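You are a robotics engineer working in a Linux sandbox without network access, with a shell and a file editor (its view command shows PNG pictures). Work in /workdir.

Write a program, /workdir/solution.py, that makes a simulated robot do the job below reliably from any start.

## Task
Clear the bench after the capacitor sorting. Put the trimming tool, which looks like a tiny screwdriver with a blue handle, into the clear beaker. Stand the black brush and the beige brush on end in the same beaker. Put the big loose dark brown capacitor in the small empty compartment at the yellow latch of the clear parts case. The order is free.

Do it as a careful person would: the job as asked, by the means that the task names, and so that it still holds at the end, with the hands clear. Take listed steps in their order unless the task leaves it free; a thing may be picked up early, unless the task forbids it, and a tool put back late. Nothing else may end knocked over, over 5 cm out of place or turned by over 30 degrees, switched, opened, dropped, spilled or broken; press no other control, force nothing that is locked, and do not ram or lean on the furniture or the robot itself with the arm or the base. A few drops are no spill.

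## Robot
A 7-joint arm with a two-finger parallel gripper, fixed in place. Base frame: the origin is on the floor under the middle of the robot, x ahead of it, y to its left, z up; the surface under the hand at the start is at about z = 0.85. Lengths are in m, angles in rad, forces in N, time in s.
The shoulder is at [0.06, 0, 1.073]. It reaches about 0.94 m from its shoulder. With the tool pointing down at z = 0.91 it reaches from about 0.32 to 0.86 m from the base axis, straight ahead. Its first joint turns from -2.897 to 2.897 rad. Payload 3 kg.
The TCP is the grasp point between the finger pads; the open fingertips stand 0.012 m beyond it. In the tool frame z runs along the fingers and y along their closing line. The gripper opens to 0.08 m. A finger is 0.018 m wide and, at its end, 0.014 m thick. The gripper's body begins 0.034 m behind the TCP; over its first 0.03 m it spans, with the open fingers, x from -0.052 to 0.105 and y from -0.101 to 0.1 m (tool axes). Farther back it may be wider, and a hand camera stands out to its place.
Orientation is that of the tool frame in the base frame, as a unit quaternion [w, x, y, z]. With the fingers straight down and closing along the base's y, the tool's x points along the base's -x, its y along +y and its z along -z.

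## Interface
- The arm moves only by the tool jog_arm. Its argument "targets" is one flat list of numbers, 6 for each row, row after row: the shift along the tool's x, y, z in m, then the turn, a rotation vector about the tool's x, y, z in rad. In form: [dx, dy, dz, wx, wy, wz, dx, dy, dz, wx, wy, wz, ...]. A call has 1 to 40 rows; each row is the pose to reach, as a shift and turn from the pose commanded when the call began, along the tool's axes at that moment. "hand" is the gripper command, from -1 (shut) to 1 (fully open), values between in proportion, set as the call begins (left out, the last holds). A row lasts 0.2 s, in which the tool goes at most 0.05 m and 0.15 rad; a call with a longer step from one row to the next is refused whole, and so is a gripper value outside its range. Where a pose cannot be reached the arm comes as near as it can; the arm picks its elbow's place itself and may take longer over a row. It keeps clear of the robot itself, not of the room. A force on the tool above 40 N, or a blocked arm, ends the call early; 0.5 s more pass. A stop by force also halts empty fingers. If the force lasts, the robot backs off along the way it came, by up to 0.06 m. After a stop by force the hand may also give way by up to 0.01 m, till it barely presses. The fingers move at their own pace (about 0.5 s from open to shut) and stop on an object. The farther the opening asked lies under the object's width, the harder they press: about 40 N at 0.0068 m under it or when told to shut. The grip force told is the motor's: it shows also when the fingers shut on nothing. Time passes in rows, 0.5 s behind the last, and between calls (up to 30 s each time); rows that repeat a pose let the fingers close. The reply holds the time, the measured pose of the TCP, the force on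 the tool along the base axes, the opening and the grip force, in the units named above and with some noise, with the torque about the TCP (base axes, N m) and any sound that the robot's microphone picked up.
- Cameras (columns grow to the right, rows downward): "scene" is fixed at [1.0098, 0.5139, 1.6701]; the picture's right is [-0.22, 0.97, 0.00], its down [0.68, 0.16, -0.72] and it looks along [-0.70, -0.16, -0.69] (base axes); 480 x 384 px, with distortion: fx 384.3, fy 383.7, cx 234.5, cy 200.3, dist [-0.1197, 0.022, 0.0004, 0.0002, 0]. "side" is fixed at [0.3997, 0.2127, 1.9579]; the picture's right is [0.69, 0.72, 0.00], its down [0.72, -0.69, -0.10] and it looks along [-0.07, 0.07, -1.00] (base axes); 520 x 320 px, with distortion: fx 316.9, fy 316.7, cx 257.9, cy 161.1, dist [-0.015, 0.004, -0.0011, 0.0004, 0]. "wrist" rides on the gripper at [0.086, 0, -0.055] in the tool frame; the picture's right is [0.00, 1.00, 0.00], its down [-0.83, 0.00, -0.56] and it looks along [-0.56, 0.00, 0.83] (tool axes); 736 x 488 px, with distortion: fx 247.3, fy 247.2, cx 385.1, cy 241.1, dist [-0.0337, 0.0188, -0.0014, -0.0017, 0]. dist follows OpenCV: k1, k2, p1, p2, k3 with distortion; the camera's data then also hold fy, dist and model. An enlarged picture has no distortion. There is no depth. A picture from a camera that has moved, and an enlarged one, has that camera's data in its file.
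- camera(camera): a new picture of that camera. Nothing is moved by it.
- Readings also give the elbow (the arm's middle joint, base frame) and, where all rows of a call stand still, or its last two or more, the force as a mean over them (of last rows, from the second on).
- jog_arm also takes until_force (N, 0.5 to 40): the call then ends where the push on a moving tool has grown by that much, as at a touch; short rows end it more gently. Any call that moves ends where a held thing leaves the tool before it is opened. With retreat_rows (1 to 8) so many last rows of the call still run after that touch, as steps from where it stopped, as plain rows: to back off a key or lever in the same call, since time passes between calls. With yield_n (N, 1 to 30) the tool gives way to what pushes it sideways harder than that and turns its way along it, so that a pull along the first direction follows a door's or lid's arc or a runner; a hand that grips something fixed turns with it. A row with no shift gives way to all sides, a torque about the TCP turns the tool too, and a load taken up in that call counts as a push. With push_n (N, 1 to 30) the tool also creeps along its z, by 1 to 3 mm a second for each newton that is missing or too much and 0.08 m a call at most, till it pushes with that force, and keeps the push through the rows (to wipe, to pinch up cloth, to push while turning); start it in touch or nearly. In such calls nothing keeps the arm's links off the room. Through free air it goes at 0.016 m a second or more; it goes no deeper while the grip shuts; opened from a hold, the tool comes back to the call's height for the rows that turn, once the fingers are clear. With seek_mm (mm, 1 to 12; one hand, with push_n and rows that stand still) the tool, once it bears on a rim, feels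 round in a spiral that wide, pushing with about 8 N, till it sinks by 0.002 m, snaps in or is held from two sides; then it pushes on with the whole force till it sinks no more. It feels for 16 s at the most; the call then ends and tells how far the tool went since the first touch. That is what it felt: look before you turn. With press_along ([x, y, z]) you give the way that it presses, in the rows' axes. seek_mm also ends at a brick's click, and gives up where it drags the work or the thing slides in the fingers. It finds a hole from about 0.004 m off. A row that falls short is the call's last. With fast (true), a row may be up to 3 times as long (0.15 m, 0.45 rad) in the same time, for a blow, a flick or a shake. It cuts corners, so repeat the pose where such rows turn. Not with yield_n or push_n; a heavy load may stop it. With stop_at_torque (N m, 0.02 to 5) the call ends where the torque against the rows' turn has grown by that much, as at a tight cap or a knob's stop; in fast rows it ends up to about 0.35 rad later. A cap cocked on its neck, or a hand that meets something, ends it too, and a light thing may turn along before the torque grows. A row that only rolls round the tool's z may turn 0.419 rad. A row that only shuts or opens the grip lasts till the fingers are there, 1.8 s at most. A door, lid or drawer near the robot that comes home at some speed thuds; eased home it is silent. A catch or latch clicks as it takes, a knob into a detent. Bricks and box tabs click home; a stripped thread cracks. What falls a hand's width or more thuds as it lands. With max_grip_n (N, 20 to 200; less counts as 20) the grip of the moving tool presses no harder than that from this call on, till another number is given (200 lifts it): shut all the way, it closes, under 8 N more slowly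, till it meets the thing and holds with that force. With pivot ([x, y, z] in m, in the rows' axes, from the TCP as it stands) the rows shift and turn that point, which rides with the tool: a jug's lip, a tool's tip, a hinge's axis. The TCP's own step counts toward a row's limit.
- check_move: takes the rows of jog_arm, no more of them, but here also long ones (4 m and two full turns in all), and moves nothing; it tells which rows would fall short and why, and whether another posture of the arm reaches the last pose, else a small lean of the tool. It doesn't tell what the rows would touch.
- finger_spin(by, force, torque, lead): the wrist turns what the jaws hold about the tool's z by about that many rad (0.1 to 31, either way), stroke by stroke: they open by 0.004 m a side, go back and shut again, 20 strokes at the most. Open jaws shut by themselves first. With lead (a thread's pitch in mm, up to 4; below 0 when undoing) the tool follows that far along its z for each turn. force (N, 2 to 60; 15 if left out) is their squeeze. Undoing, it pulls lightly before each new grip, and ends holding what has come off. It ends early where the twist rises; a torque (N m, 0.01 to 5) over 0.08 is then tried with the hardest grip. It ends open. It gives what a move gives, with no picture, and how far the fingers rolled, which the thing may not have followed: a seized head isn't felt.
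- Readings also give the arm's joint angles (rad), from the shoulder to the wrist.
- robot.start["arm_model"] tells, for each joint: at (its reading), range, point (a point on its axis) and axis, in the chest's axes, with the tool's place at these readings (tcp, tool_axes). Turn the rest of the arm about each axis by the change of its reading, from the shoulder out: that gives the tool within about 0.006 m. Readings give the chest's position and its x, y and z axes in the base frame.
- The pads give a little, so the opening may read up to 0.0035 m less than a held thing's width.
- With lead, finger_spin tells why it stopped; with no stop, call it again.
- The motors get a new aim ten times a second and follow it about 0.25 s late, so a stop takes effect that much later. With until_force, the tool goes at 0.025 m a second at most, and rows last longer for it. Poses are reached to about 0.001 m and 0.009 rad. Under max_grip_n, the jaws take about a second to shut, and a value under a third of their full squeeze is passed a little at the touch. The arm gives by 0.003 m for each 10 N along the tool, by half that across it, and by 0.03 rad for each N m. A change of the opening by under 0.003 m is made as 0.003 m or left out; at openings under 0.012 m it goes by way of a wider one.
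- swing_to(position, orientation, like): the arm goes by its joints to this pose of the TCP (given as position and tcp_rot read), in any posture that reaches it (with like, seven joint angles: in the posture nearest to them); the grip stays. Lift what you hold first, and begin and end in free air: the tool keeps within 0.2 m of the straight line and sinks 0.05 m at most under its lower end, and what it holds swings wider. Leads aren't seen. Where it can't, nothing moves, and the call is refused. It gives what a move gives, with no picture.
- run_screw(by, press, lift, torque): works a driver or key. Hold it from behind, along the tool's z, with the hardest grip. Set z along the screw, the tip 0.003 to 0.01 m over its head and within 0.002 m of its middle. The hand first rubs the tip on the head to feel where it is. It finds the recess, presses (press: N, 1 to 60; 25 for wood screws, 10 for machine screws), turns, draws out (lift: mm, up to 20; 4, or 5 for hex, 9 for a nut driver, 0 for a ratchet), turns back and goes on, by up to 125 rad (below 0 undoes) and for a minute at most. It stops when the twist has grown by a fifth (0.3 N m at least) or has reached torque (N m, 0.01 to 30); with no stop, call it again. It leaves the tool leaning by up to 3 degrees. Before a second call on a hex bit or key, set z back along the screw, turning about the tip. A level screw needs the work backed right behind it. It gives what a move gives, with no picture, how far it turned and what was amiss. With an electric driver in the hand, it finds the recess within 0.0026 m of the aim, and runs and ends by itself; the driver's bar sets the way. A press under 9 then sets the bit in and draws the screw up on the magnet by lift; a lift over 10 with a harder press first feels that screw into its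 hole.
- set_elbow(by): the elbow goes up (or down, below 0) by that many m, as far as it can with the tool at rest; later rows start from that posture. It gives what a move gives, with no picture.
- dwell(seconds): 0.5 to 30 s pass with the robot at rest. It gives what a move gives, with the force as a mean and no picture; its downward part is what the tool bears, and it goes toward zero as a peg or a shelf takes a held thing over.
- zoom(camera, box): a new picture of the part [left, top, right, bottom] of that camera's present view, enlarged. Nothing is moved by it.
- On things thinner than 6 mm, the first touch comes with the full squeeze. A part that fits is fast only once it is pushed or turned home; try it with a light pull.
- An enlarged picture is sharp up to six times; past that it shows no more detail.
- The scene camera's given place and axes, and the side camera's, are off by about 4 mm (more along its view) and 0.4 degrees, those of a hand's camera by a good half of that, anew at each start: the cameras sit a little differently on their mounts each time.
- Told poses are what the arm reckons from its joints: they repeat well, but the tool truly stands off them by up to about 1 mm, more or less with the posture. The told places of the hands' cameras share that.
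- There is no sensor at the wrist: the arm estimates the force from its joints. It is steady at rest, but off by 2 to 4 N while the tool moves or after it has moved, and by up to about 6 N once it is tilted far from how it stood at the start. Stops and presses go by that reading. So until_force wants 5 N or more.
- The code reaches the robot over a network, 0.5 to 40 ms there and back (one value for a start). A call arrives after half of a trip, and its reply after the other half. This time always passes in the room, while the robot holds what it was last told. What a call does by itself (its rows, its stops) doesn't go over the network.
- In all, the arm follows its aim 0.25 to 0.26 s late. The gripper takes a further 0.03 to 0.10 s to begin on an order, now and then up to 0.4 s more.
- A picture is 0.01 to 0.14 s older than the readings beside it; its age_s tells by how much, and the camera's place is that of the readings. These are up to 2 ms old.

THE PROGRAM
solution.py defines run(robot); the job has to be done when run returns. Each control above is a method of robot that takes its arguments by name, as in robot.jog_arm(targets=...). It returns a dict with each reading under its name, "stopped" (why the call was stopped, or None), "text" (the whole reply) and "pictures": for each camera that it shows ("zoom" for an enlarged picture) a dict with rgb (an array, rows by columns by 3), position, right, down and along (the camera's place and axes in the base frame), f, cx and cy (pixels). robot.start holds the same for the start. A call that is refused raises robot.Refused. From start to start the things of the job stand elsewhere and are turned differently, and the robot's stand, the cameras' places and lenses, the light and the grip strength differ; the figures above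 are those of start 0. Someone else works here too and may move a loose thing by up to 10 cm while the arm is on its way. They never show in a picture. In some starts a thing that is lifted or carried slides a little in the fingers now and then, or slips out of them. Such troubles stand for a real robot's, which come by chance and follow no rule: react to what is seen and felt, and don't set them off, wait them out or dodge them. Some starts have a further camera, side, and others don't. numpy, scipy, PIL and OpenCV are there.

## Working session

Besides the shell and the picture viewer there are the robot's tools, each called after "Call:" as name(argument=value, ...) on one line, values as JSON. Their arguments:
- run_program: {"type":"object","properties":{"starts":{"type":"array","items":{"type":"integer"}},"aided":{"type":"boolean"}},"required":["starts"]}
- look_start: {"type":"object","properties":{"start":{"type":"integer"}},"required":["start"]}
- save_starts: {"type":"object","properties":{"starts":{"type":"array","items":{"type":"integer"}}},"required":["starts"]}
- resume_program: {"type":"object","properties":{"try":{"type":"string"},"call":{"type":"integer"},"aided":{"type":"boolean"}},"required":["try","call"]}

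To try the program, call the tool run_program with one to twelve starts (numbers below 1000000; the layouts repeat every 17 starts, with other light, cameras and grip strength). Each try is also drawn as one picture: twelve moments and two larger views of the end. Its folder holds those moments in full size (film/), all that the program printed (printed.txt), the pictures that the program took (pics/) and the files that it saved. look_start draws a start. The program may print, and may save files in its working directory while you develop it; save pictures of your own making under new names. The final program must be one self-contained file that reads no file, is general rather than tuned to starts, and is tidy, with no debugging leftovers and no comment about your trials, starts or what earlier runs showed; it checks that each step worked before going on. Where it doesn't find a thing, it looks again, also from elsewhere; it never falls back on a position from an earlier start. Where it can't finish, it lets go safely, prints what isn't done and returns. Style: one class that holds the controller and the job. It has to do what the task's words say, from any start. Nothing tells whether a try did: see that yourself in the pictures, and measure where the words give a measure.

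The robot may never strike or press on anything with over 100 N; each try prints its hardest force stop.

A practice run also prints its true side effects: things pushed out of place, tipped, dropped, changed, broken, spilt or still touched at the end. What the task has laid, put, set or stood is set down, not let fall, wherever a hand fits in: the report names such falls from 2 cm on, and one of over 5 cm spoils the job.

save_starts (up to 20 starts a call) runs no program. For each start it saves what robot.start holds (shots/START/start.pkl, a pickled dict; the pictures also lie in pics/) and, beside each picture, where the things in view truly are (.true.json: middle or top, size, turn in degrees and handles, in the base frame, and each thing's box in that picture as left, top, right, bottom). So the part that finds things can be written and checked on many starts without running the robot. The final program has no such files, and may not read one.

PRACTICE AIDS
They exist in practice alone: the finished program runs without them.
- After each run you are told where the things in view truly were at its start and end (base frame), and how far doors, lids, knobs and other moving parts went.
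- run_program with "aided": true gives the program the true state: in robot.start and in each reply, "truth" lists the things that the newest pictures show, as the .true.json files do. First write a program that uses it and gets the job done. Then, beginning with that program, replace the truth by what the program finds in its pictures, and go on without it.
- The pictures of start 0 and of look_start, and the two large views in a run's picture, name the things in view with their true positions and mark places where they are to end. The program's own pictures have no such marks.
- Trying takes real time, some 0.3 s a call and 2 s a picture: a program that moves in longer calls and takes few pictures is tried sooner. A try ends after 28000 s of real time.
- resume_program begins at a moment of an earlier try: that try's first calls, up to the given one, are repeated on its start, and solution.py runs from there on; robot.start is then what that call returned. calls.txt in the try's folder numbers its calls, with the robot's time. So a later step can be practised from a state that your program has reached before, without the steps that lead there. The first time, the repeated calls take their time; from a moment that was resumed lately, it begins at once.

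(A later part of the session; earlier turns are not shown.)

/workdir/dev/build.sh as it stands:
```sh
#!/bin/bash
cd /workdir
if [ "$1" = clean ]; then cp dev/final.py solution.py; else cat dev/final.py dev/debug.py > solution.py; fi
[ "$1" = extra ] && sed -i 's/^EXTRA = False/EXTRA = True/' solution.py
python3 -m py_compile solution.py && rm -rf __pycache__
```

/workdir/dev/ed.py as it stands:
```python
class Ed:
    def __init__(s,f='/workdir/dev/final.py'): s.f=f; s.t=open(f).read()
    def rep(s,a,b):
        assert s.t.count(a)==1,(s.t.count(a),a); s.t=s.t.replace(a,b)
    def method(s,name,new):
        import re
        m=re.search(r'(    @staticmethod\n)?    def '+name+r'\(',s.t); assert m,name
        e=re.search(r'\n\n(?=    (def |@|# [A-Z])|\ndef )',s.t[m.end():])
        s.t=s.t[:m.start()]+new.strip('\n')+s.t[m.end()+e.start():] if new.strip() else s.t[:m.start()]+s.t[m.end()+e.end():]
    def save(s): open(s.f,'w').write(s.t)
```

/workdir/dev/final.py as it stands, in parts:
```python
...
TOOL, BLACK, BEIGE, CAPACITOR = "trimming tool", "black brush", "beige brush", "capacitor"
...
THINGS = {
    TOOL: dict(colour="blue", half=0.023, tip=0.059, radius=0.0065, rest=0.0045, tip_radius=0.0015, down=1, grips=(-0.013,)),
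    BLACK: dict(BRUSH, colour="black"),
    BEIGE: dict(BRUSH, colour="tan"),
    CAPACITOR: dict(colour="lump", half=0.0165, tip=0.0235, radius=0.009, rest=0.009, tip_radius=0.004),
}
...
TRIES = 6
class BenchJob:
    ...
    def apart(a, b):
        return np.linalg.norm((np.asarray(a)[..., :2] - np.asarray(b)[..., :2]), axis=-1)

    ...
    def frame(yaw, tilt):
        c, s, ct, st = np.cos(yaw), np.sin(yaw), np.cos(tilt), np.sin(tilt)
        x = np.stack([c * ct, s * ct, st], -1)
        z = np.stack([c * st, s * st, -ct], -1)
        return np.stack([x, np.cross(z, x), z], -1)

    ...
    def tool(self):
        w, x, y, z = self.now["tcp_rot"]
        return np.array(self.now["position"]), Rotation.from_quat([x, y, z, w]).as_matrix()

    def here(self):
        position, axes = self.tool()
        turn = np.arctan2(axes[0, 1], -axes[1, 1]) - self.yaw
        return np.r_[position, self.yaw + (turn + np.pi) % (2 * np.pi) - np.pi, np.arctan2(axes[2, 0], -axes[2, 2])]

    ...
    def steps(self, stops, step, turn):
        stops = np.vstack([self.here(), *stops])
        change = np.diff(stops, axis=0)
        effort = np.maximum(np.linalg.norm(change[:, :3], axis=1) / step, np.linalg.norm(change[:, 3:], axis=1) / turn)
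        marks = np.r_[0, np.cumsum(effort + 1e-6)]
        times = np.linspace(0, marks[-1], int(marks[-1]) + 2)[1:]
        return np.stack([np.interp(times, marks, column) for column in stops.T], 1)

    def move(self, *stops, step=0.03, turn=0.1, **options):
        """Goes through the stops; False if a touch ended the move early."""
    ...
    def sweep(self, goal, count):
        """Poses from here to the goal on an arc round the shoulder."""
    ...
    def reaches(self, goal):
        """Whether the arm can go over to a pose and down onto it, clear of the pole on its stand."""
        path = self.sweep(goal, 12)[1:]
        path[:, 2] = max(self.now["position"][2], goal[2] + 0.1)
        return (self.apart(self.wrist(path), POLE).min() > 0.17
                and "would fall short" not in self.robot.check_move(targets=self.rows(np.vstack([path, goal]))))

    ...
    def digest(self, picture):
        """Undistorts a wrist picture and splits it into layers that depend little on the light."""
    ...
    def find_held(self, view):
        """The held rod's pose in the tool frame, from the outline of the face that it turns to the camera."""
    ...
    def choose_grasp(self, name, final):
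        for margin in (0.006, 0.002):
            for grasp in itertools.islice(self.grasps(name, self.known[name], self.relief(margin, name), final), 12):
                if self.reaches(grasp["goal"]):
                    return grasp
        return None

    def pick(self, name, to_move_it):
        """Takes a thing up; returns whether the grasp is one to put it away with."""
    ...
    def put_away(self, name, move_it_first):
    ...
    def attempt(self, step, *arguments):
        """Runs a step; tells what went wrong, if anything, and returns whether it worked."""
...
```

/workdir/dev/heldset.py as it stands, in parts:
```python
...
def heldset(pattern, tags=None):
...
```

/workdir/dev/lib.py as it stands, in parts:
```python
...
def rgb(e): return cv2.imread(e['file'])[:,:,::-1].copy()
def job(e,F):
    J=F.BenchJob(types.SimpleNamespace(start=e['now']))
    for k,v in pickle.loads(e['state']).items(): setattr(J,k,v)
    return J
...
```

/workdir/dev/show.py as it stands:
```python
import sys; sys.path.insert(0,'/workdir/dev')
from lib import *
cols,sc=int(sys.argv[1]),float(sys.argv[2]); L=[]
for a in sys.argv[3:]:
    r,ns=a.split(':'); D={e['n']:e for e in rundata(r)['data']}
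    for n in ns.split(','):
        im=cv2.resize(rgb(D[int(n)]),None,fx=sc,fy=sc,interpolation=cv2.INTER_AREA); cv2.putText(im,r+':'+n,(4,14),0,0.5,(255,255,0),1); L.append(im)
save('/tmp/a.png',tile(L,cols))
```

```bash
cd /workdir; for s in 50 56 57 51; do echo == $s; grep -E "GRASP|TROUBLE|grip |SLID|gauge|LAY|SOUND|STOP" runs/011_start$s/log.txt | cut -c1-170 | sed -n '5,60p' | grep -v capacitor | head -34; done; grep TROUBLE runs/011_start5[345]/log.txt
```

```text
== 50
 31    56  gauge 0.9 [[0.0, -0.0], [-0.3, 0.3]]
 34    64  grip 0.019 0.1 [0.8, 1.6, 0.6]
 45    80 GRASP black brush (True,) ([0.138, 0.437, 0.866, 6.482, 0.7], 0.0445, 0.03, 0.06)
 51    91  grip 0.009 40.3 [1.4, 1.7, 0.4]
 56   100  gauge 0.87 [[-5.2, 7.6], [4.4, -2.6]]
 56   100 SLID
 59   101  gauge 0.88 [[-0.3, -0.2], [0.0, -0.5]]
 62   109  grip 0.016 0.0 [-0.4, 0.1, 1.1]
 73   125 GRASP beige brush (True,) ([0.185, 0.317, 0.866, 5.909, 0.7], 0.0445, 0.03, 0.14)
 79   133  grip 0.009 40.3 [2.3, 0.7, -1.5]
 80   133    STOP jog_arm stopped in row 4: the held thing left the tool; the commanded pose is now the measured one [0.1854, 0.3179, 0.8956] [1.7, 1.0, -3.5] 0.0
 80   134 TROUBLE put_away RuntimeError('it slipped from the fingers') [0.185, 0.318, 0.896, 5.91, 0.701] [1.1, -0.1, 0.4, 2.8, -0.8, 0.9, -0.6]
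 81   136  grip 0.008 0.0 [1.9, 0.8, -3.8]
 91   151 GRASP beige brush (True,) ([0.185, 0.319, 0.866, 5.895, 0.7], 0.0445, 0.03, 0.11)
 97   162  grip 0.009 40.1 [1.1, 1.7, -1.5]
100   163    STOP jog_arm stopped in row 16: the held thing left the tool; the commanded pose is now the measured one [0.3832, 0.2818, 1.0802] [2.8, 0.4, -0.8] 0.0
100   167 TROUBLE put_away RuntimeError('it slipped from the fingers') [0.383, 0.282, 1.08, 4.659, -0.082] [0.8, -0.4, -0.1, 2.5, 0.0, 1.0, -0.8]
101   168  grip 0.008 0.1 [1.0, 0.4, -0.8]
114   183 GRASP beige brush (False,) ([0.36, 0.356, 0.863, 4.756, 0.0], 0.0, 0.03, 0.0)
120   192  grip 0.009 39.3 [0.8, -0.2, -0.1]
121   194 LAY DOWN
128   203  grip 0.025 0.0 [1.6, -0.8, 0.1]
132   206 GRASP beige brush (True,) ([0.35, 0.402, 0.866, 5.316, 0.42], 0.0445, 0.03, 0.58)
138   214  grip 0.009 40.1 [1.8, 0.9, -1.8]
141   216    STOP jog_arm stopped in row 1: the held thing left the tool; the commanded pose is now the measured one [0.3484, 0.406, 0.9029] [1.5, 0.6, -2.3] 0.0
141   217 TROUBLE put_away RuntimeError('it slipped from the fingers') [0.348, 0.406, 0.903, 5.318, 0.427] [1.0, 0.2, 0.1, 2.2, -0.5, 0.9, -0.8]
142   218  grip 0.008 0.0 [1.7, 0.1, -3.3]
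158   245  grip 0.016 40.5 [0.1, -0.4, -0.3]
166   256  grip 0.022 0.1 [1.4, -0.2, 0.8]
173   265 GRASP beige brush (True,) ([0.346, 0.405, 0.866, 5.328, 0.42], 0.0445, 0.03, 0.58)
179   274  grip 0.009 40.1 [2.8, -0.7, -1.9]
184   280  gauge 0.84 [[0.4, 2.0], [1.3, 0.1]]
188   290  grip 0.016 0.1 [1.3, -0.1, 2.7]
== 56
 38    49    STOP jog_arm stopped in row 6: the force on the tool changed by as much as was asked; the commanded pose now lies on the row's line, as far along as the tool
 39    52  grip 0.028 0.0 [-0.5, -0.7, 0.3]
 43    56 GRASP trimming tool (True,) ([0.067, 0.506, 0.866, 5.957, 0.7], -0.013, 0.033, 0.03)
 49    67  grip 0.012 43.3 [-0.7, -1.6, 0.6]
 53    72  gauge 0.88 [[-1.6, 0.6], [2.1, -4.1]]
 56    80  grip 0.019 0.1 [-1.9, -2.1, 0.1]
 67    95 GRASP black brush (True,) ([0.203, 0.413, 0.866, 6.845, 0.7], 0.0445, 0.03, 0.55)
 73   106  grip 0.009 42.9 [-0.4, -1.5, 0.9]
 74   106    STOP jog_arm stopped in row 4: the held thing left the tool; the commanded pose is now the measured one [0.2028, 0.4111, 0.8969] [0.1, -0.6, -1.3] 0.0
 74   108 TROUBLE put_away RuntimeError('it slipped from the fingers') [0.203, 0.411, 0.897, 6.845, 0.698] [0.3, -0.1, 1.0, 2.7, -1.7, 0.4, -0.8]
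 75   109  grip 0.008 0.1 [0.0, -0.6, -1.3]
 85   122 GRASP black brush (True,) ([0.203, 0.412, 0.866, 6.855, 0.7], 0.0445, 0.03, 0.58)
 91   134  grip 0.009 43.1 [-2.1, -2.3, 0.4]
 95   137    STOP jog_arm stopped in row 3: the held thing left the tool; the commanded pose is now the measured one [0.2248, 0.3976, 0.9979] [-1.2, 0.0, -1.2] 0.0
 95   138 TROUBLE put_away RuntimeError('it slipped from the fingers') [0.225, 0.398, 0.998, 6.694, 0.548] [0.9, -0.4, 0.4, 2.8, -0.7, 0.4, -1.8]
 96   140  grip 0.008 0.1 [-1.7, -0.2, -1.0]
107   152 GRASP black brush (False,) ([0.252, 0.431, 0.863, 3.665, 0.0], 0.0, 0.03, 0.07)
109   154 TROUBLE put_away RuntimeError('it is no longer under the hand') [0.251, 0.431, 0.924, 3.659, 0.004] [0.6, 0.0, 0.6, 2.5, -0.0, 0.6, 0.6]
110   156  grip 0.038 0.1 [0.0, -1.7, -0.2]
120   169 GRASP beige brush (True,) ([0.516, 0.303, 0.866, 3.552, 0.7], 0.0445, 0.03, 0.05)
126   178  grip 0.009 43.7 [0.0, -1.8, 1.1]
131   186  gauge 0.9 [[-8.1, 8.6], [2.5, -2.6]]
131   186 SLID
134   188  gauge 0.9 [[-0.0, -0.3], [0.1, -0.4]]
137   196  grip 0.016 0.2 [-1.7, -2.2, -0.1]
154   222  grip 0.017 42.5 [-1.4, -0.7, 1.5]
162   233  grip 0.022 0.1 [-0.7, -1.3, 0.0]
171   243 GRASP black brush (True,) ([0.159, 0.452, 0.866, 6.79, 0.7], 0.0445, 0.03, 0.08)
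177   252  grip 0.012 43.1 [-0.8, -0.5, 0.0]
182   259  gauge 0.89 [[-1.2, 2.3], [1.0, -0.2]]
186   268  grip 0.02 0.0 [-2.2, -2.2, 1.4]
== 57
 41    69 GRASP black brush (True,) None
 42    69 GRASP black brush (False,) ([0.087, 0.466, 0.863, 5.407, 0.0], 0.0, 0.03, 0.0)
 48    78  grip 0.009 23.2 [0.1, 0.2, 2.8]
 49    79 LAY DOWN
 56    90  grip 0.026 0.1 [1.6, 0.4, 2.0]
 60    94 GRASP black brush (True,) ([0.138, 0.523, 0.866, 5.748, 0.7], 0.0445, 0.03, 0.02)
 66   105  grip 0.009 22.8 [3.2, -0.5, 2.4]
 70   110  gauge 0.88 [[-2.0, 0.1], [-0.8, -1.3]]
 74   119  grip 0.016 0.2 [0.6, -0.7, 0.3]
 84   135 GRASP beige brush (True,) None
 85   135 GRASP beige brush (False,) ([0.433, 0.138, 0.863, 4.509, 0.0], -0.044625, 0.0375, 3.15)
 91   144  grip 0.0 18.1 [0.7, -0.2, 2.1]
 91   144 TROUBLE put_away RuntimeError('the fingers did not close on it') [0.436, 0.142, 0.864, 4.528, 0.004] [-0.3, 0.0, 0.7, 2.7, -0.0, 0.4, -1.0]
 92   145  grip 0.008 0.0 [0.7, -0.3, 2.0]
104   160 GRASP beige brush (True,) ([0.543, 0.149, 0.866, 3.716, 0.7], 0.0445, 0.03, 0.02)
110   170  grip 0.009 22.7 [0.4, -0.3, 1.4]
113   172    STOP jog_arm stopped in row 5: the held thing left the tool; the commanded pose is now the measured one [0.5411, 0.1486, 1.0172] [-1.4, -0.7, 1.7] 0.0
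113   174 TROUBLE put_away RuntimeError('it slipped from the fingers') [0.541, 0.149, 1.017, 3.717, 0.698] [-0.3, 0.5, 0.7, 1.7, -0.3, 1.8, -0.0]
114   175  grip 0.008 0.1 [-1.0, -0.6, 1.5]
125   188 GRASP beige brush (False,) ([0.502, 0.125, 0.863, 3.716, 0.0], 0.0, 0.03, 0.02)
131   198  grip 0.009 22.8 [2.3, -0.2, 1.3]
132   199 LAY DOWN
137   202    STOP jog_arm stopped in row 7: the held thing left the tool; the commanded pose is now the measured one [0.5323, 0.1476, 0.9508] [1.4, 0.4, 2.6] 0.0
137   204 TROUBLE put_away RuntimeError('it slipped from the fingers') [0.532, 0.148, 0.951, 4.039, 0.003] [-0.1, 0.0, 0.4, 2.4, -0.0, 0.7, -0.6]
138   205  grip 0.008 0.1 [1.3, 0.5, 2.6]
154   227  grip 0.017 23.2 [1.2, -0.4, 1.0]
162   239  grip 0.022 0.1 [1.1, 1.1, 0.6]
169   248 GRASP beige brush (True,) ([0.56, 0.181, 0.866, 4.038, 0.7], 0.0445, 0.03, 0.01)
175   258  grip 0.009 22.9 [0.6, -0.2, 1.4]
179   261    STOP jog_arm stopped in row 7: the held thing left the tool; the commanded pose is now the measured one [0.5164, 0.2024, 1.0361] [2.1, -0.8, 0.0] 0.0
179   263 TROUBLE put_away RuntimeError('it slipped from the fingers') [0.516, 0.202, 1.036, 4.575, 0.373] [0.4, 0.0, 0.2, 2.1, -0.3, 1.3, -0.8]
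180   264  grip 0.008 0.1 [2.0, -0.8, 0.6]
191   276 GRASP beige brush (True,) ([0.529, 0.212, 0.866, 4.479, 0.7], 0.0445, 0.03, 0.01)
197   286  grip 0.009 23.2 [0.3, 0.2, 2.7]
== 51
 43    76 GRASP black brush (True,) ([0.227, 0.553, 0.866, 6.64, 0.7], 0.0445, 0.03, 0.07)
 49    85  grip 0.009 27.2 [-1.1, -0.7, -0.3]
 55    88    STOP jog_arm stopped in row 13: the held thing left the tool; the commanded pose is now the measured one [0.3505, 0.4639, 1.0299] [0.0, -0.6, 0.0] 0.0
 55    91 TROUBLE put_away RuntimeError('it slipped from the fingers') [0.35, 0.464, 1.03, 5.533, 0.199] [1.1, 0.1, -0.0, 2.1, -0.2, 1.0, -1.2]
 56    92  grip 0.008 0.1 [-0.2, -0.5, 0.5]
 67   105 GRASP black brush (True,) ([0.317, 0.486, 0.866, 5.693, 0.7], 0.0445, 0.03, 0.04)
 73   115  grip 0.009 27.0 [-1.6, -1.0, 0.6]
 78   124  gauge 0.89 [[-2.7, 3.6], [2.6, -2.4]]
 82   133  grip 0.016 0.0 [0.5, -0.4, 0.3]
116   148 GRASP beige brush (True,) None
117   148 GRASP beige brush (False,) ([0.495, 0.131, 0.863, 5.32, 0.0], 0.0, 0.03, 0.06)
123   156  grip 0.009 26.4 [0.1, -0.9, 0.6]
124   158 LAY DOWN
131   170  grip 0.025 0.0 [1.6, 0.0, 0.1]
135   173 GRASP beige brush (True,) ([0.624, -0.017, 0.866, 2.181, 0.7], 0.0445, 0.03, 0.16)
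141   186  grip 0.009 26.8 [0.6, 0.6, -0.7]
145   188    STOP jog_arm stopped in row 9: the held thing left the tool; the commanded pose is now the measured one [0.5893, 0.1195, 1.0625] [-1.2, -0.1, -0.2] 0.0
145   191 TROUBLE put_away RuntimeError('it slipped from the fingers') [0.589, 0.12, 1.062, 2.8, 0.189] [0.7, 0.1, -0.5, 2.0, 0.2, 1.3, 0.5]
146   192  grip 0.008 0.1 [-1.2, 0.1, -0.3]
156   204 GRASP beige brush (True,) None
157   204 GRASP beige brush (False,) ([0.581, 0.115, 0.863, 3.053, 0.0], 0.0, 0.03, 0.05)
163   213  grip 0.009 27.1 [0.2, -0.7, -0.5]
164   214 LAY DOWN
171   227  grip 0.025 0.0 [0.0, 0.4, 0.6]
175   230 GRASP beige brush (True,) ([0.594, 0.086, 0.866, 2.366, 0.7], 0.0445, 0.03, 0.17)
181   238  grip 0.009 27.2 [-0.2, 2.1, -0.7]
186   246  gauge 0.87 [[-5.3, 7.4], [4.5, -3.1]]
186   246 SLID
189   248  gauge 0.9 [[-0.7, 0.3], [-0.3, -0.0]]
192   257  grip 0.016 0.1 [0.3, -0.1, 1.3]
209   281  grip 0.017 26.5 [0.2, -0.7, -0.2]
217   292  grip 0.022 0.2 [0.3, 0.0, 0.1]
runs/011_start53/log.txt: 49    86 TROUBLE put_away RuntimeError('the fingers did not close on it') [0.152, 0.563, 0.866, 7.032, 0.42] [0.8, 0.4, 0.6, 2.2, -1.2, 0.5, -1.5]
runs/011_start54/log.txt: 75   130 TROUBLE put_away RuntimeError('the hand met something on its way down') [0.35, 0.337, 0.875, 2.705, 0.702] [0.7, 0.2, -0.0, 2.3, 0.7, 1.1, 0.6]
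runs/011_start55/log.txt: 11    25 TROUBLE locate RuntimeError('the arm fell short of its aim') [0.354, 0.688, 1.012, 6.337, 0.346] [1.3, 0.6, -0.1, 1.4, -0.3, 1.0, -1.8]
```

```bash
cd /workdir; awk '$1>=66 && $1<=92' runs/011_start54/log.txt | cut -c1-230; echo; awk '$1<=16' runs/011_start55/log.txt | cut -c1-200; sed -n 1,14p runs/011_start55/calls.txt | cut -c1-200; grep -h " gauge" runs/0{08,09,10,11}*/log.txt | awk '{print $4}' | sort -n | head -12 | tr '\n' ' '; grep -h " gauge" runs/0{08,09,10,11}*/log.txt | wc -l
```

```text
 66   114  confirm beaker 0.57 err [0.1, 0.3]
 66   114  standing trimming tool 0.33 err [-3.0, 2.0, 1.0] lean 43 true tilt 48
 66   114  standing black brush 0.66 err [0.0, 0.0, -1.0] lean 28 true tilt 61
 66   114  absent beige brush -0.0
 68   119  spot beige brush 0.91 err [-0.1, 0.0] moved 0
 68   119  confirm beaker 0.67 err [-1.0, -0.4]
 69   119 GRASP beige brush (True,) ([0.349, 0.339, 0.866, 2.704, 0.7], 0.0445, 0.03, 0.55)
 71   124  confirm beige brush 0.94 err [0.3, -1.2]
 74   128    STOP jog_arm stopped in row 4: the force on the tool changed by as much as was asked; the commanded pose now lies on the row's line, as far along as the tool got [0.3492, 0.3377, 0.8749] [-0.6, 1.3, -0.1] 0.03
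 75   129    STOP jog_arm stopped in row 3: the force on the tool changed by as much as was asked; the commanded pose now lies on the row's line, as far along as the tool got [0.3495, 0.3373, 0.8749] [-0.5, 0.5, -1.0] 0.03
 75   130  sink [0.349, 0.337, 0.866, 2.703, 0.7] short 8.4 q [0.7, 0.2, -0.0, 2.3, 0.7, 1.1, 0.6] F [-0.5, 0.5, -1.0]
 75   130 TROUBLE put_away RuntimeError('the hand met something on its way down') [0.35, 0.337, 0.875, 2.705, 0.702] [0.7, 0.2, -0.0, 2.3, 0.7, 1.1, 0.6]
 76   131  grip 0.038 0.0 [-0.6, 0.7, -1.1]
 79   136  spot beaker 0.89 err [0.8, -0.6] moved 1
 83   141  confirm beaker 0.63 err [-0.1, 3.1]
 83   141  standing trimming tool 0.21 err [-19.0, 12.0, 10.0] lean 19 true tilt 48
 83   141  standing black brush 0.59 err [1.0, 0.0, -1.0] lean 29 true tilt 61
 83   141  absent beige brush 0.07
 85   145  spot beige brush 0.92 err [0.2, -0.3] moved 80
 87   146  spot beige brush 0.91 err [0.5, 0.2] moved 0
 87   146  confirm beaker 0.52 err [-2.7, 0.3]
 88   146 GRASP beige brush (True,) ([0.398, 0.275, 0.866, 2.687, 0.7], 0.0445, 0.03, 0.38)
 90   150  confirm beige brush 0.95 err [0.8, -1.1]

 10    11 survey {'trimming tool': [0.57, 0.41], 'black brush': [0.88, 0.42], 'beige brush': [0.78], 'capacitor': [0.76, 0.56, 0.55], 'beaker': [0.97], 'latch': [0.76, 0.36]} [-1.293, -0.281, 1.039]
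 11    25 TROUBLE locate RuntimeError('the arm fell short of its aim') [0.354, 0.688, 1.012, 6.337, 0.346] [1.3, 0.6, -0.1, 1.4, -0.3, 1.0, -1.8]
 13    29  spot beaker 0.95 err [0.5, 0.4] moved 2
 15    32  spot trimming tool 0.76 err [0.8, 0.5] moved 2
 16    32 GRASP trimming tool (True,) ([0.133, 0.514, 0.866, 6.643, 0.7], -0.013, 0.033, 0.07)
1 3.4 s jog_arm
2 3.4 s camera
3 5.4 s jog_arm
4 5.4 s camera
5 7.4 s jog_arm
6 7.4 s camera
7 9.4 s jog_arm
8 9.4 s camera
9 11.4 s jog_arm
10 11.4 s camera
11 25.3 s jog_arm
12 29.0 s jog_arm
13 29.0 s camera
14 31.9 s jog_arm
0.57 0.69 0.7 0.74 0.77 0.78 0.79 0.8 0.81 0.81 0.81 0.81 113
```

```bash
cd /workdir; cat > /tmp/e.py <<'E'
import sys; sys.path.insert(0,'/workdir/dev')
from ed import Ed
e=Ed()
e.method('rows','''
    def rows(self, path):
        """Shifts and turns from the present pose; the turns run on past half a circle."""
        position, axes = self.tool()
        quaternions = Rotation.from_matrix(axes.T @ self.frame(path[:, 3], path[:, 4])).as_quat()
        quaternions *= np.cumprod(np.sign((quaternions * np.vstack([[0, 0, 0, 1], quaternions[:-1]])).sum(1)))[:, None]
        sines = np.linalg.norm(quaternions[:, :3], axis=1, keepdims=True)
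        turns = quaternions[:, :3] * 2 * np.arctan2(sines, quaternions[:, 3:]) / np.maximum(sines, 1e-9)
        return np.hstack([(path[:, :3] - position) @ axes, turns]).ravel().tolist()
''')
e.save()
E
python3 /tmp/e.py; cp dev/final.py solution.py; cat >> solution.py <<'E'


class Old(BenchJob):
    def rows(self, path):
        position, axes = self.tool()
        turns = Rotation.from_matrix(axes.T @ self.frame(path[:, 3], path[:, 4])).as_rotvec()
        return np.hstack([(path[:, :3] - position) @ axes, turns]).ravel().tolist()

def run(robot):
    np.set_printoptions(precision=3, suppress=True)
    for cls in (Old, BenchJob):
        j = cls(robot)
        print(cls.__name__, j.here(), j.reaches(np.array([0.354, 0.688, 1.012, 6.337, 0.346])))
    home = j.here()
    for cls in (BenchJob, Old):
        k = cls(robot); k.now, k.yaw = j.now, j.yaw
        for goal in (np.array([0.354, 0.688, 1.1, 6.337, 0.346]), home):
            t = k.now['time_s']
            try: k.move(*k.sweep(goal, 41), step=0.04, turn=0.13)
            except Exception as x: print('X', x)
            print(cls.__name__, k.here(), k.now['time_s'] - t, k.now['joint angles'], k.now['text'][:200])
        j = k
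E
```

```text
(no output)
```

Call:
resume_program(try="011_start55", call=10, aided=true)

```text
start 55: the program ran to its end; ended at 37 s after 6 calls; force stops 0; side effects: none; picture: runs/012_start55/film.png
truly, at the start (base frame, m): trimming tool middle [0.162, 0.525, 0.854], turned 20.0 degrees; lab beaker middle [0.418, 0.221, 0.897], turned -115.0 degrees; board brush middle [0.231, 0.4, 0.855], turned -147.0 degrees; flux brush middle [0.489, 0.302, 0.855], turned 113.0 degrees; 4700 microfarad radial capacitor middle [0.07, 0.551, 0.859], turned 102.0 degrees; empty latch compartment top [0.445, 0.713, 0.852], turned -60.0 degrees; 680 microfarad radial capacitor middle [0.382, 0.538, 0.856], turned -50.0 degrees; 680 microfarad radial capacitor middle [0.395, 0.521, 0.856], turned 166.0 degrees; 680 microfarad radial capacitor middle [0.394, 0.541, 0.858], turned 143.0 degrees; 680 microfarad radial capacitor middle [0.388, 0.555, 0.856], turned -37.0 degrees; 680 microfarad radial capacitor middle [0.423, 0.527, 0.859], turned 139.0 degrees; 680 microfarad radial capacitor middle [0.408, 0.548, 0.856], turned 142.0 degrees; 680 microfarad radial capacitor middle [0.394, 0.565, 0.856], turned -89.0 degrees
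truly, at the end (base frame, m): trimming tool middle [0.162, 0.525, 0.854], turned 20.0 degrees; lab beaker middle [0.418, 0.221, 0.897], turned -115.0 degrees; board brush middle [0.231, 0.4, 0.855], turned -147.0 degrees; flux brush middle [0.489, 0.302, 0.855], turned 113.0 degrees; 4700 microfarad radial capacitor middle [0.07, 0.551, 0.859], turned 102.0 degrees; empty latch compartment top [0.445, 0.713, 0.852], turned -60.0 degrees
truly, parts that move: alcohol pump dish slides from 0 (shut) to 7 (open) mm: -0 at the start, -0 to -0 on the way, -0 at the end; case latch slides from 12 (shut) to 0 (open) mm: 0 at the start, 0 to 0 on the way, 0 at the end
Old [ 0.492 -0.236  1.201  2.641  0.196] False
BenchJob [ 0.492 -0.236  1.201  2.641  0.196] True
X the arm fell short of its aim
BenchJob [0.353 0.687 1.093 6.337 0.348] 6.499999999999998 [1.319, 0.574, -0.11, 1.248, -0.281, 1.206, -1.88] time_s: 17.9
position: [0.3526, 0.6874, 1.0927]
tcp_rot: [-0.001, 0.985, 0.027, 0.173]
force: [-1.0, -0.9, -0.3]
wrist_torque: [0.15, -0.16, 0.02]
width: 0.0799
grasp_force: 0.0
joint angles: [1.319, 
BenchJob [ 0.495 -0.236  1.201  2.638  0.2  ] 6.5 [0.588, -0.152, -1.009, 1.791, -0.112, 1.635, 0.105] time_s: 24.4
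position: [0.4947, -0.2359, 1.2006]
tcp_rot: [-0.097, 0.248, 0.964, 0.024]
force: [-1.8, -0.1, -1.3]
wrist_torque: [-0.07, -0.35, 0.13]
width: 0.0799
grasp_force: 0.0
joint angles: [0.588
Old [0.349 0.687 1.099 6.343 0.348] 6.600000000000001 [1.344, 0.565, -0.138, 1.25, -0.265, 1.21, -1.892] time_s: 31.0
position: [0.3491, 0.6874, 1.0989]
tcp_rot: [-0.002, 0.984, 0.03, 0.173]
force: [-0.8, -1.5, -0.6]
wrist_torque: [0.12, -0.22, -0.03]
width: 0.0799
grasp_force: 0.1
joint angles: [1.344, 
Old [ 0.493 -0.238  1.196  2.637  0.203] 6.5 [0.548, -0.155, -0.977, 1.808, -0.108, 1.621, 0.099] time_s: 37.5
position: [0.4926, -0.2377, 1.1958]
tcp_rot: [-0.098, 0.248, 0.963, 0.026]
force: [-1.4, 1.3, -0.3]
wrist_torque: [-0.22, -0.26, -0.15]
width: 0.0799
grasp_force: 0.1
joint angles: [0.548
```

```bash
cd /workdir; cat > /tmp/e.py <<'E'
import sys; sys.path.insert(0,'/workdir/dev')
from ed import Ed
e=Ed()
e.rep('''        path = self.steps(stops, step, turn)
''','''        path = self.steps(stops, step, turn)
        tolerance = 0.006 + 0.012 * self.apart(path[0], path[-1])
''')
e.rep('miss[:3].max() > 0.006 or','miss[:3].max() > tolerance or')
e.rep('TRIES = 6','TRIES = 10')
e.rep('''        self.held = None
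        self.bench_cells''','''        self.held = None
        self.misses = dict.fromkeys(THINGS, 0)
        self.bench_cells''')
e.rep('''    def pick(self, name, to_move_it):
        """Takes a thing up; returns whether the grasp is one to put it away with."""
''','''    def pick(self, name):
        """Takes a thing up; returns whether the grasp is one to put it away with. After two misses it is only moved."""
''')
e.rep('''        grasp = None if to_move_it else self.choose_grasp(name, True)
''','''        self.misses[name] += 1
        grasp = self.choose_grasp(name, True) if self.misses[name] % 3 else None
''')
e.rep('''        del self.known[name]
''','''        self.misses[name] = 0
        del self.known[name]
''')
e.rep('def put_away(self, name, move_it_first):','def put_away(self, name):')
e.rep('self.pick(name, move_it_first)','self.pick(name)')
e.rep('self.pick(name, False)','self.pick(name)')
e.rep('self.attempt(self.put_away, name, tries[name] % 3 == 0)','self.attempt(self.put_away, name)')
e.rep('tries[name] // 3)','2 * tries[name] // TRIES)')
e.rep('tries[name] += 2','tries[name] += TRIES // 2')
e.rep('''        for _ in range(TRIES):
            goal = self.choose_placement''','''        for _ in range(6):
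            goal = self.choose_placement''')
e.save()
E
python3 /tmp/e.py; cat dev/heldset.py; grep " gauge 0.[567]" -B1 runs/0{08,09,10,11}*/log.txt | cut -c1-170; python3 dev/show.py 2 0.8 011_start59:71 011_start50:184
```

```text
import sys; sys.path.insert(0,'/workdir/dev')
from lib import *
TRUE = {'trimming tool': ('trimming tool', -0.018), 'black brush': ('board brush', -0.0135), 'beige brush': ('flux brush', -0.0135), 'capacitor': ('4700 microfarad radial capacitor', -0.0035)}
def heldset(pattern, tags=None):
    for d in sorted(glob.glob('/workdir/runs/'+pattern)):
        if not os.path.exists(d+'/data.pkl'): continue
        for e in rundata(d)['data']:
            h=pickle.loads(e['state'])['held']
            if not h or TRUE[h['name']][0] not in e['truth']: continue
            t=e['truth'][TRUE[h['name']][0]]; p,R=pose(e['now'])
            a,b=np.radians([t['yaw'],t['tilt']])
            c=[np.array([np.cos(a)*np.cos(b),np.sin(a)*np.cos(b),s*np.sin(b)])@R for s in (1,-1)]
            al=max(c,key=lambda v:abs(v@h['along']))
            yield d,e,h,(np.array(t['centre'])-p)@R+TRUE[h['name']][1]*al,al
runs/009_start37/log.txt- 77   123    inhand err mm [0.9, -0.4, 0.4] true tilt 75 yaw -166.0 est 75 -165 w 0.009 z 1.065
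runs/009_start37/log.txt: 77   123  gauge 0.69 [[-1.5, 2.1], [0.6, -0.3]]
--
runs/009_start38/log.txt-101   162    inhand err mm [0.0, -0.7, 1.3] true tilt 75 yaw 169.0 est 74 169 w 0.009 z 1.094
runs/009_start38/log.txt:101   162  gauge 0.74 [[-1.8, 2.1], [-1.1, 1.2]]
--
runs/011_start54/log.txt- 54    94    inhand err mm [1.6, -0.0, 0.8] true tilt 75 yaw -164.0 est 75 -166 w 0.013 z 1.065
runs/011_start54/log.txt: 54    94  gauge 0.7 [[-2.0, 3.0], [0.3, 0.4]]
--
runs/011_start54/log.txt-103   171    inhand err mm [1.3, 0.2, 0.4] true tilt 79 yaw 175.0 est 80 174 w 0.009 z 1.098
runs/011_start54/log.txt:103   171  gauge 0.77 [[-0.0, 0.4], [0.4, 0.0]]
--
runs/011_start55/log.txt- 78   130    inhand err mm [0.6, 0.1, -0.4] true tilt 72 yaw 83.0 est 73 83 w 0.009 z 1.094
runs/011_start55/log.txt: 78   130  gauge 0.79 [[-1.0, 1.2], [0.9, -1.0]]
--
runs/011_start57/log.txt-202   294    inhand err mm [0.7, 0.8, 1.1] true tilt 74 yaw 172.0 est 74 174 w 0.009 z 1.093
runs/011_start57/log.txt:202   294  gauge 0.78 [[0.4, -0.6], [-0.6, 0.6]]
--
runs/011_start59/log.txt- 71   113    inhand err mm [-60.5, 1.6, -26.5] true tilt 58 yaw 99.0 est 59 98 w 0.009 z 1.06
runs/011_start59/log.txt: 71   113  gauge 0.57 [[-17.4, -6.4], [-17.7, -5.8]]
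```

View /tmp/a.png

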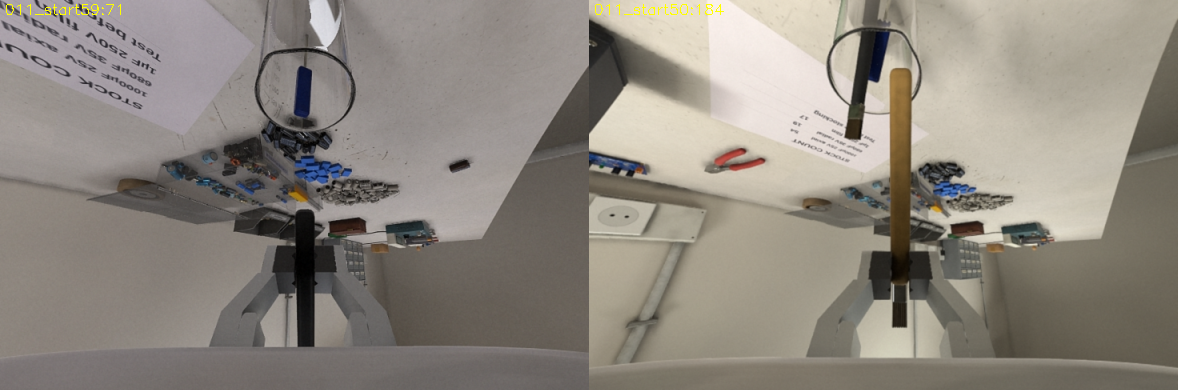

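```bash
cd /workdir; cp dev/final.py /tmp/narrow.py; cat > /tmp/e.py <<'E'
import sys; sys.path.insert(0,'/workdir/dev')
from ed import Ed
e=Ed()
e.rep('''        bounds = np.array([0.018, 0.018, 0.35, 0.001, 0.015])
''','''        usual = np.array([0.018, 0.014, 0.35, 0.001, 0.015])
        bounds = np.c_[-usual, usual]
        bounds[0] = min(grip - half, -usual[0]), max(grip + half, usual[0])
''')
e.rep('''            return centre + grip * (along - way) + x[:, [0, 3, 1]], way
''','''            return centre + grip * (along - way) + x[:, :1] * way + x[:, [1]] * np.cross([0, 1, 0], way) + x[:, [3]] * [0, 1, 0], way
''')
e.rep('0.035 * np.linalg.norm((x / bounds)[:, :3], axis=1)','0.035 * np.minimum(np.linalg.norm((x / usual)[:, :3], axis=1), 2)')
e.rep('np.c_[-bounds, bounds], strategy="rand1bin", popsize=40, maxiter=70','bounds, strategy="rand1bin", popsize=60, maxiter=90')
e.save()
E
python3 /tmp/e.py
cat > dev/gaugetest.py <<'E'
import sys,time; sys.path.insert(0,'/workdir/dev'); sys.path.insert(0,'/tmp')
from heldset import *
import importlib
F=importlib.import_module(sys.argv[1]); shift=float(sys.argv[2]); every=int(sys.argv[3])
out=[];t0=time.time();i=0
for pat in ('009*','010*','011*'):
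  for d,e,h,c,al in heldset(pat):
    if h['name']=='capacitor' or e['tag'] not in ('look_from','stow') : continue
    i+=1
    if i%every: continue
    J=job(e,F); v=J.digest(dict(e['pic'],rgb=rgb(e)))
    J.held['centre']=J.held['centre']+shift*J.held['along']
    p=J.find_held(v); sh=F.THINGS[h['name']]
    err=np.linalg.norm((p['centre']-c+np.outer([-sh['half'],sh['tip']],p['along']-al))[:,[0,2]],axis=1).max()*1000
    out.append((err,p['fit']))
    if err>7: print(d[-11:],e['n'],h['name'],round(err,1),round(p['fit'],2),np.round((p['centre']-c)*1000))
o=np.array(out); print(len(o),'err',np.percentile(o[:,0],[50,90,100]).round(1),'fit',np.sort(o[:,1])[:6].round(2),'s each',round((time.time()-t0)/len(o),2))
E
(python3 dev/gaugetest.py narrow 0 1 > /tmp/n.txt &  python3 dev/gaugetest.py final 0 1 > /tmp/w.txt; wait); cat /tmp/n.txt; echo; cat /tmp/w.txt
```

```text
009_start47 119 beige brush 14.9 0.86 [ 2.  1. -2.]
011_start51 186 beige brush 133.0 0.87 [20. -0. 20.]
011_start51 189 beige brush 132.3 0.9 [19.  0. 20.]
011_start59 71 black brush 47.6 0.57 [43. -1. 20.]
100 err [  3.4   5.4 133. ] fit [0.57 0.69 0.7  0.74 0.77 0.78] s each 0.19

009_start47 119 beige brush 15.5 0.86 [ 2.  1. -2.]
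011_start51 186 beige brush 133.0 0.87 [20. -0. 20.]
011_start51 189 beige brush 132.3 0.9 [19.  0. 20.]
011_start59 71 black brush 19.2 0.67 [17. -1.  8.]
100 err [  3.5   5.4 133. ] fit [0.67 0.7  0.7  0.74 0.77 0.78] s each 0.32
```

```bash
cd /workdir; cat > /tmp/e.py <<'E'
import sys; sys.path.insert(0,'/workdir/dev')
from ed import Ed
e=Ed()
e.method('has_slid','''
    def has_slid(self, view):
        """Whether the held rod sits otherwise in the fingers than noted; if so, notes how."""
        if self.held["name"] == CAPACITOR:
            return False
        shape, pose = THINGS[self.held["name"]], self.find_held(view)
        if pose["fit"] < 0.6:
            raise RuntimeError("it sits askew in the fingers")
        ends = np.outer([-shape["half"], shape["tip"]], pose["along"] - self.held["along"])
        shifts = np.linalg.norm(pose["centre"] - self.held["centre"] + ends, axis=1)
        if shifts.max() < 0.007:
            return False
        self.held.update(pose)
        if shifts.min() > 0.025:
            raise RuntimeError("it is held far from the planned grip")
        return True
''')
e.save()
E
python3 /tmp/e.py
(python3 dev/gaugetest.py final 0.03 3 > /tmp/n.txt &  python3 dev/gaugetest.py final -0.04 3 > /tmp/w.txt; wait); cat /tmp/n.txt; echo; cat /tmp/w.txt; dev/build.sh
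```

```text
011_start51 186 beige brush 133.0 0.82 [20. -0. 20.]
011_start59 71 black brush 22.6 0.71 [20. -1. 10.]
33 err [  3.6   5.6 133. ] fit [0.65 0.71 0.72 0.75 0.76 0.76] s each 0.33

011_start51 186 beige brush 133.0 0.81 [20. -0. 20.]
011_start59 71 black brush 19.1 0.67 [16. -1.  9.]
33 err [  3.5   5.6 133. ] fit [0.62 0.67 0.72 0.74 0.75 0.75] s each 0.33
```

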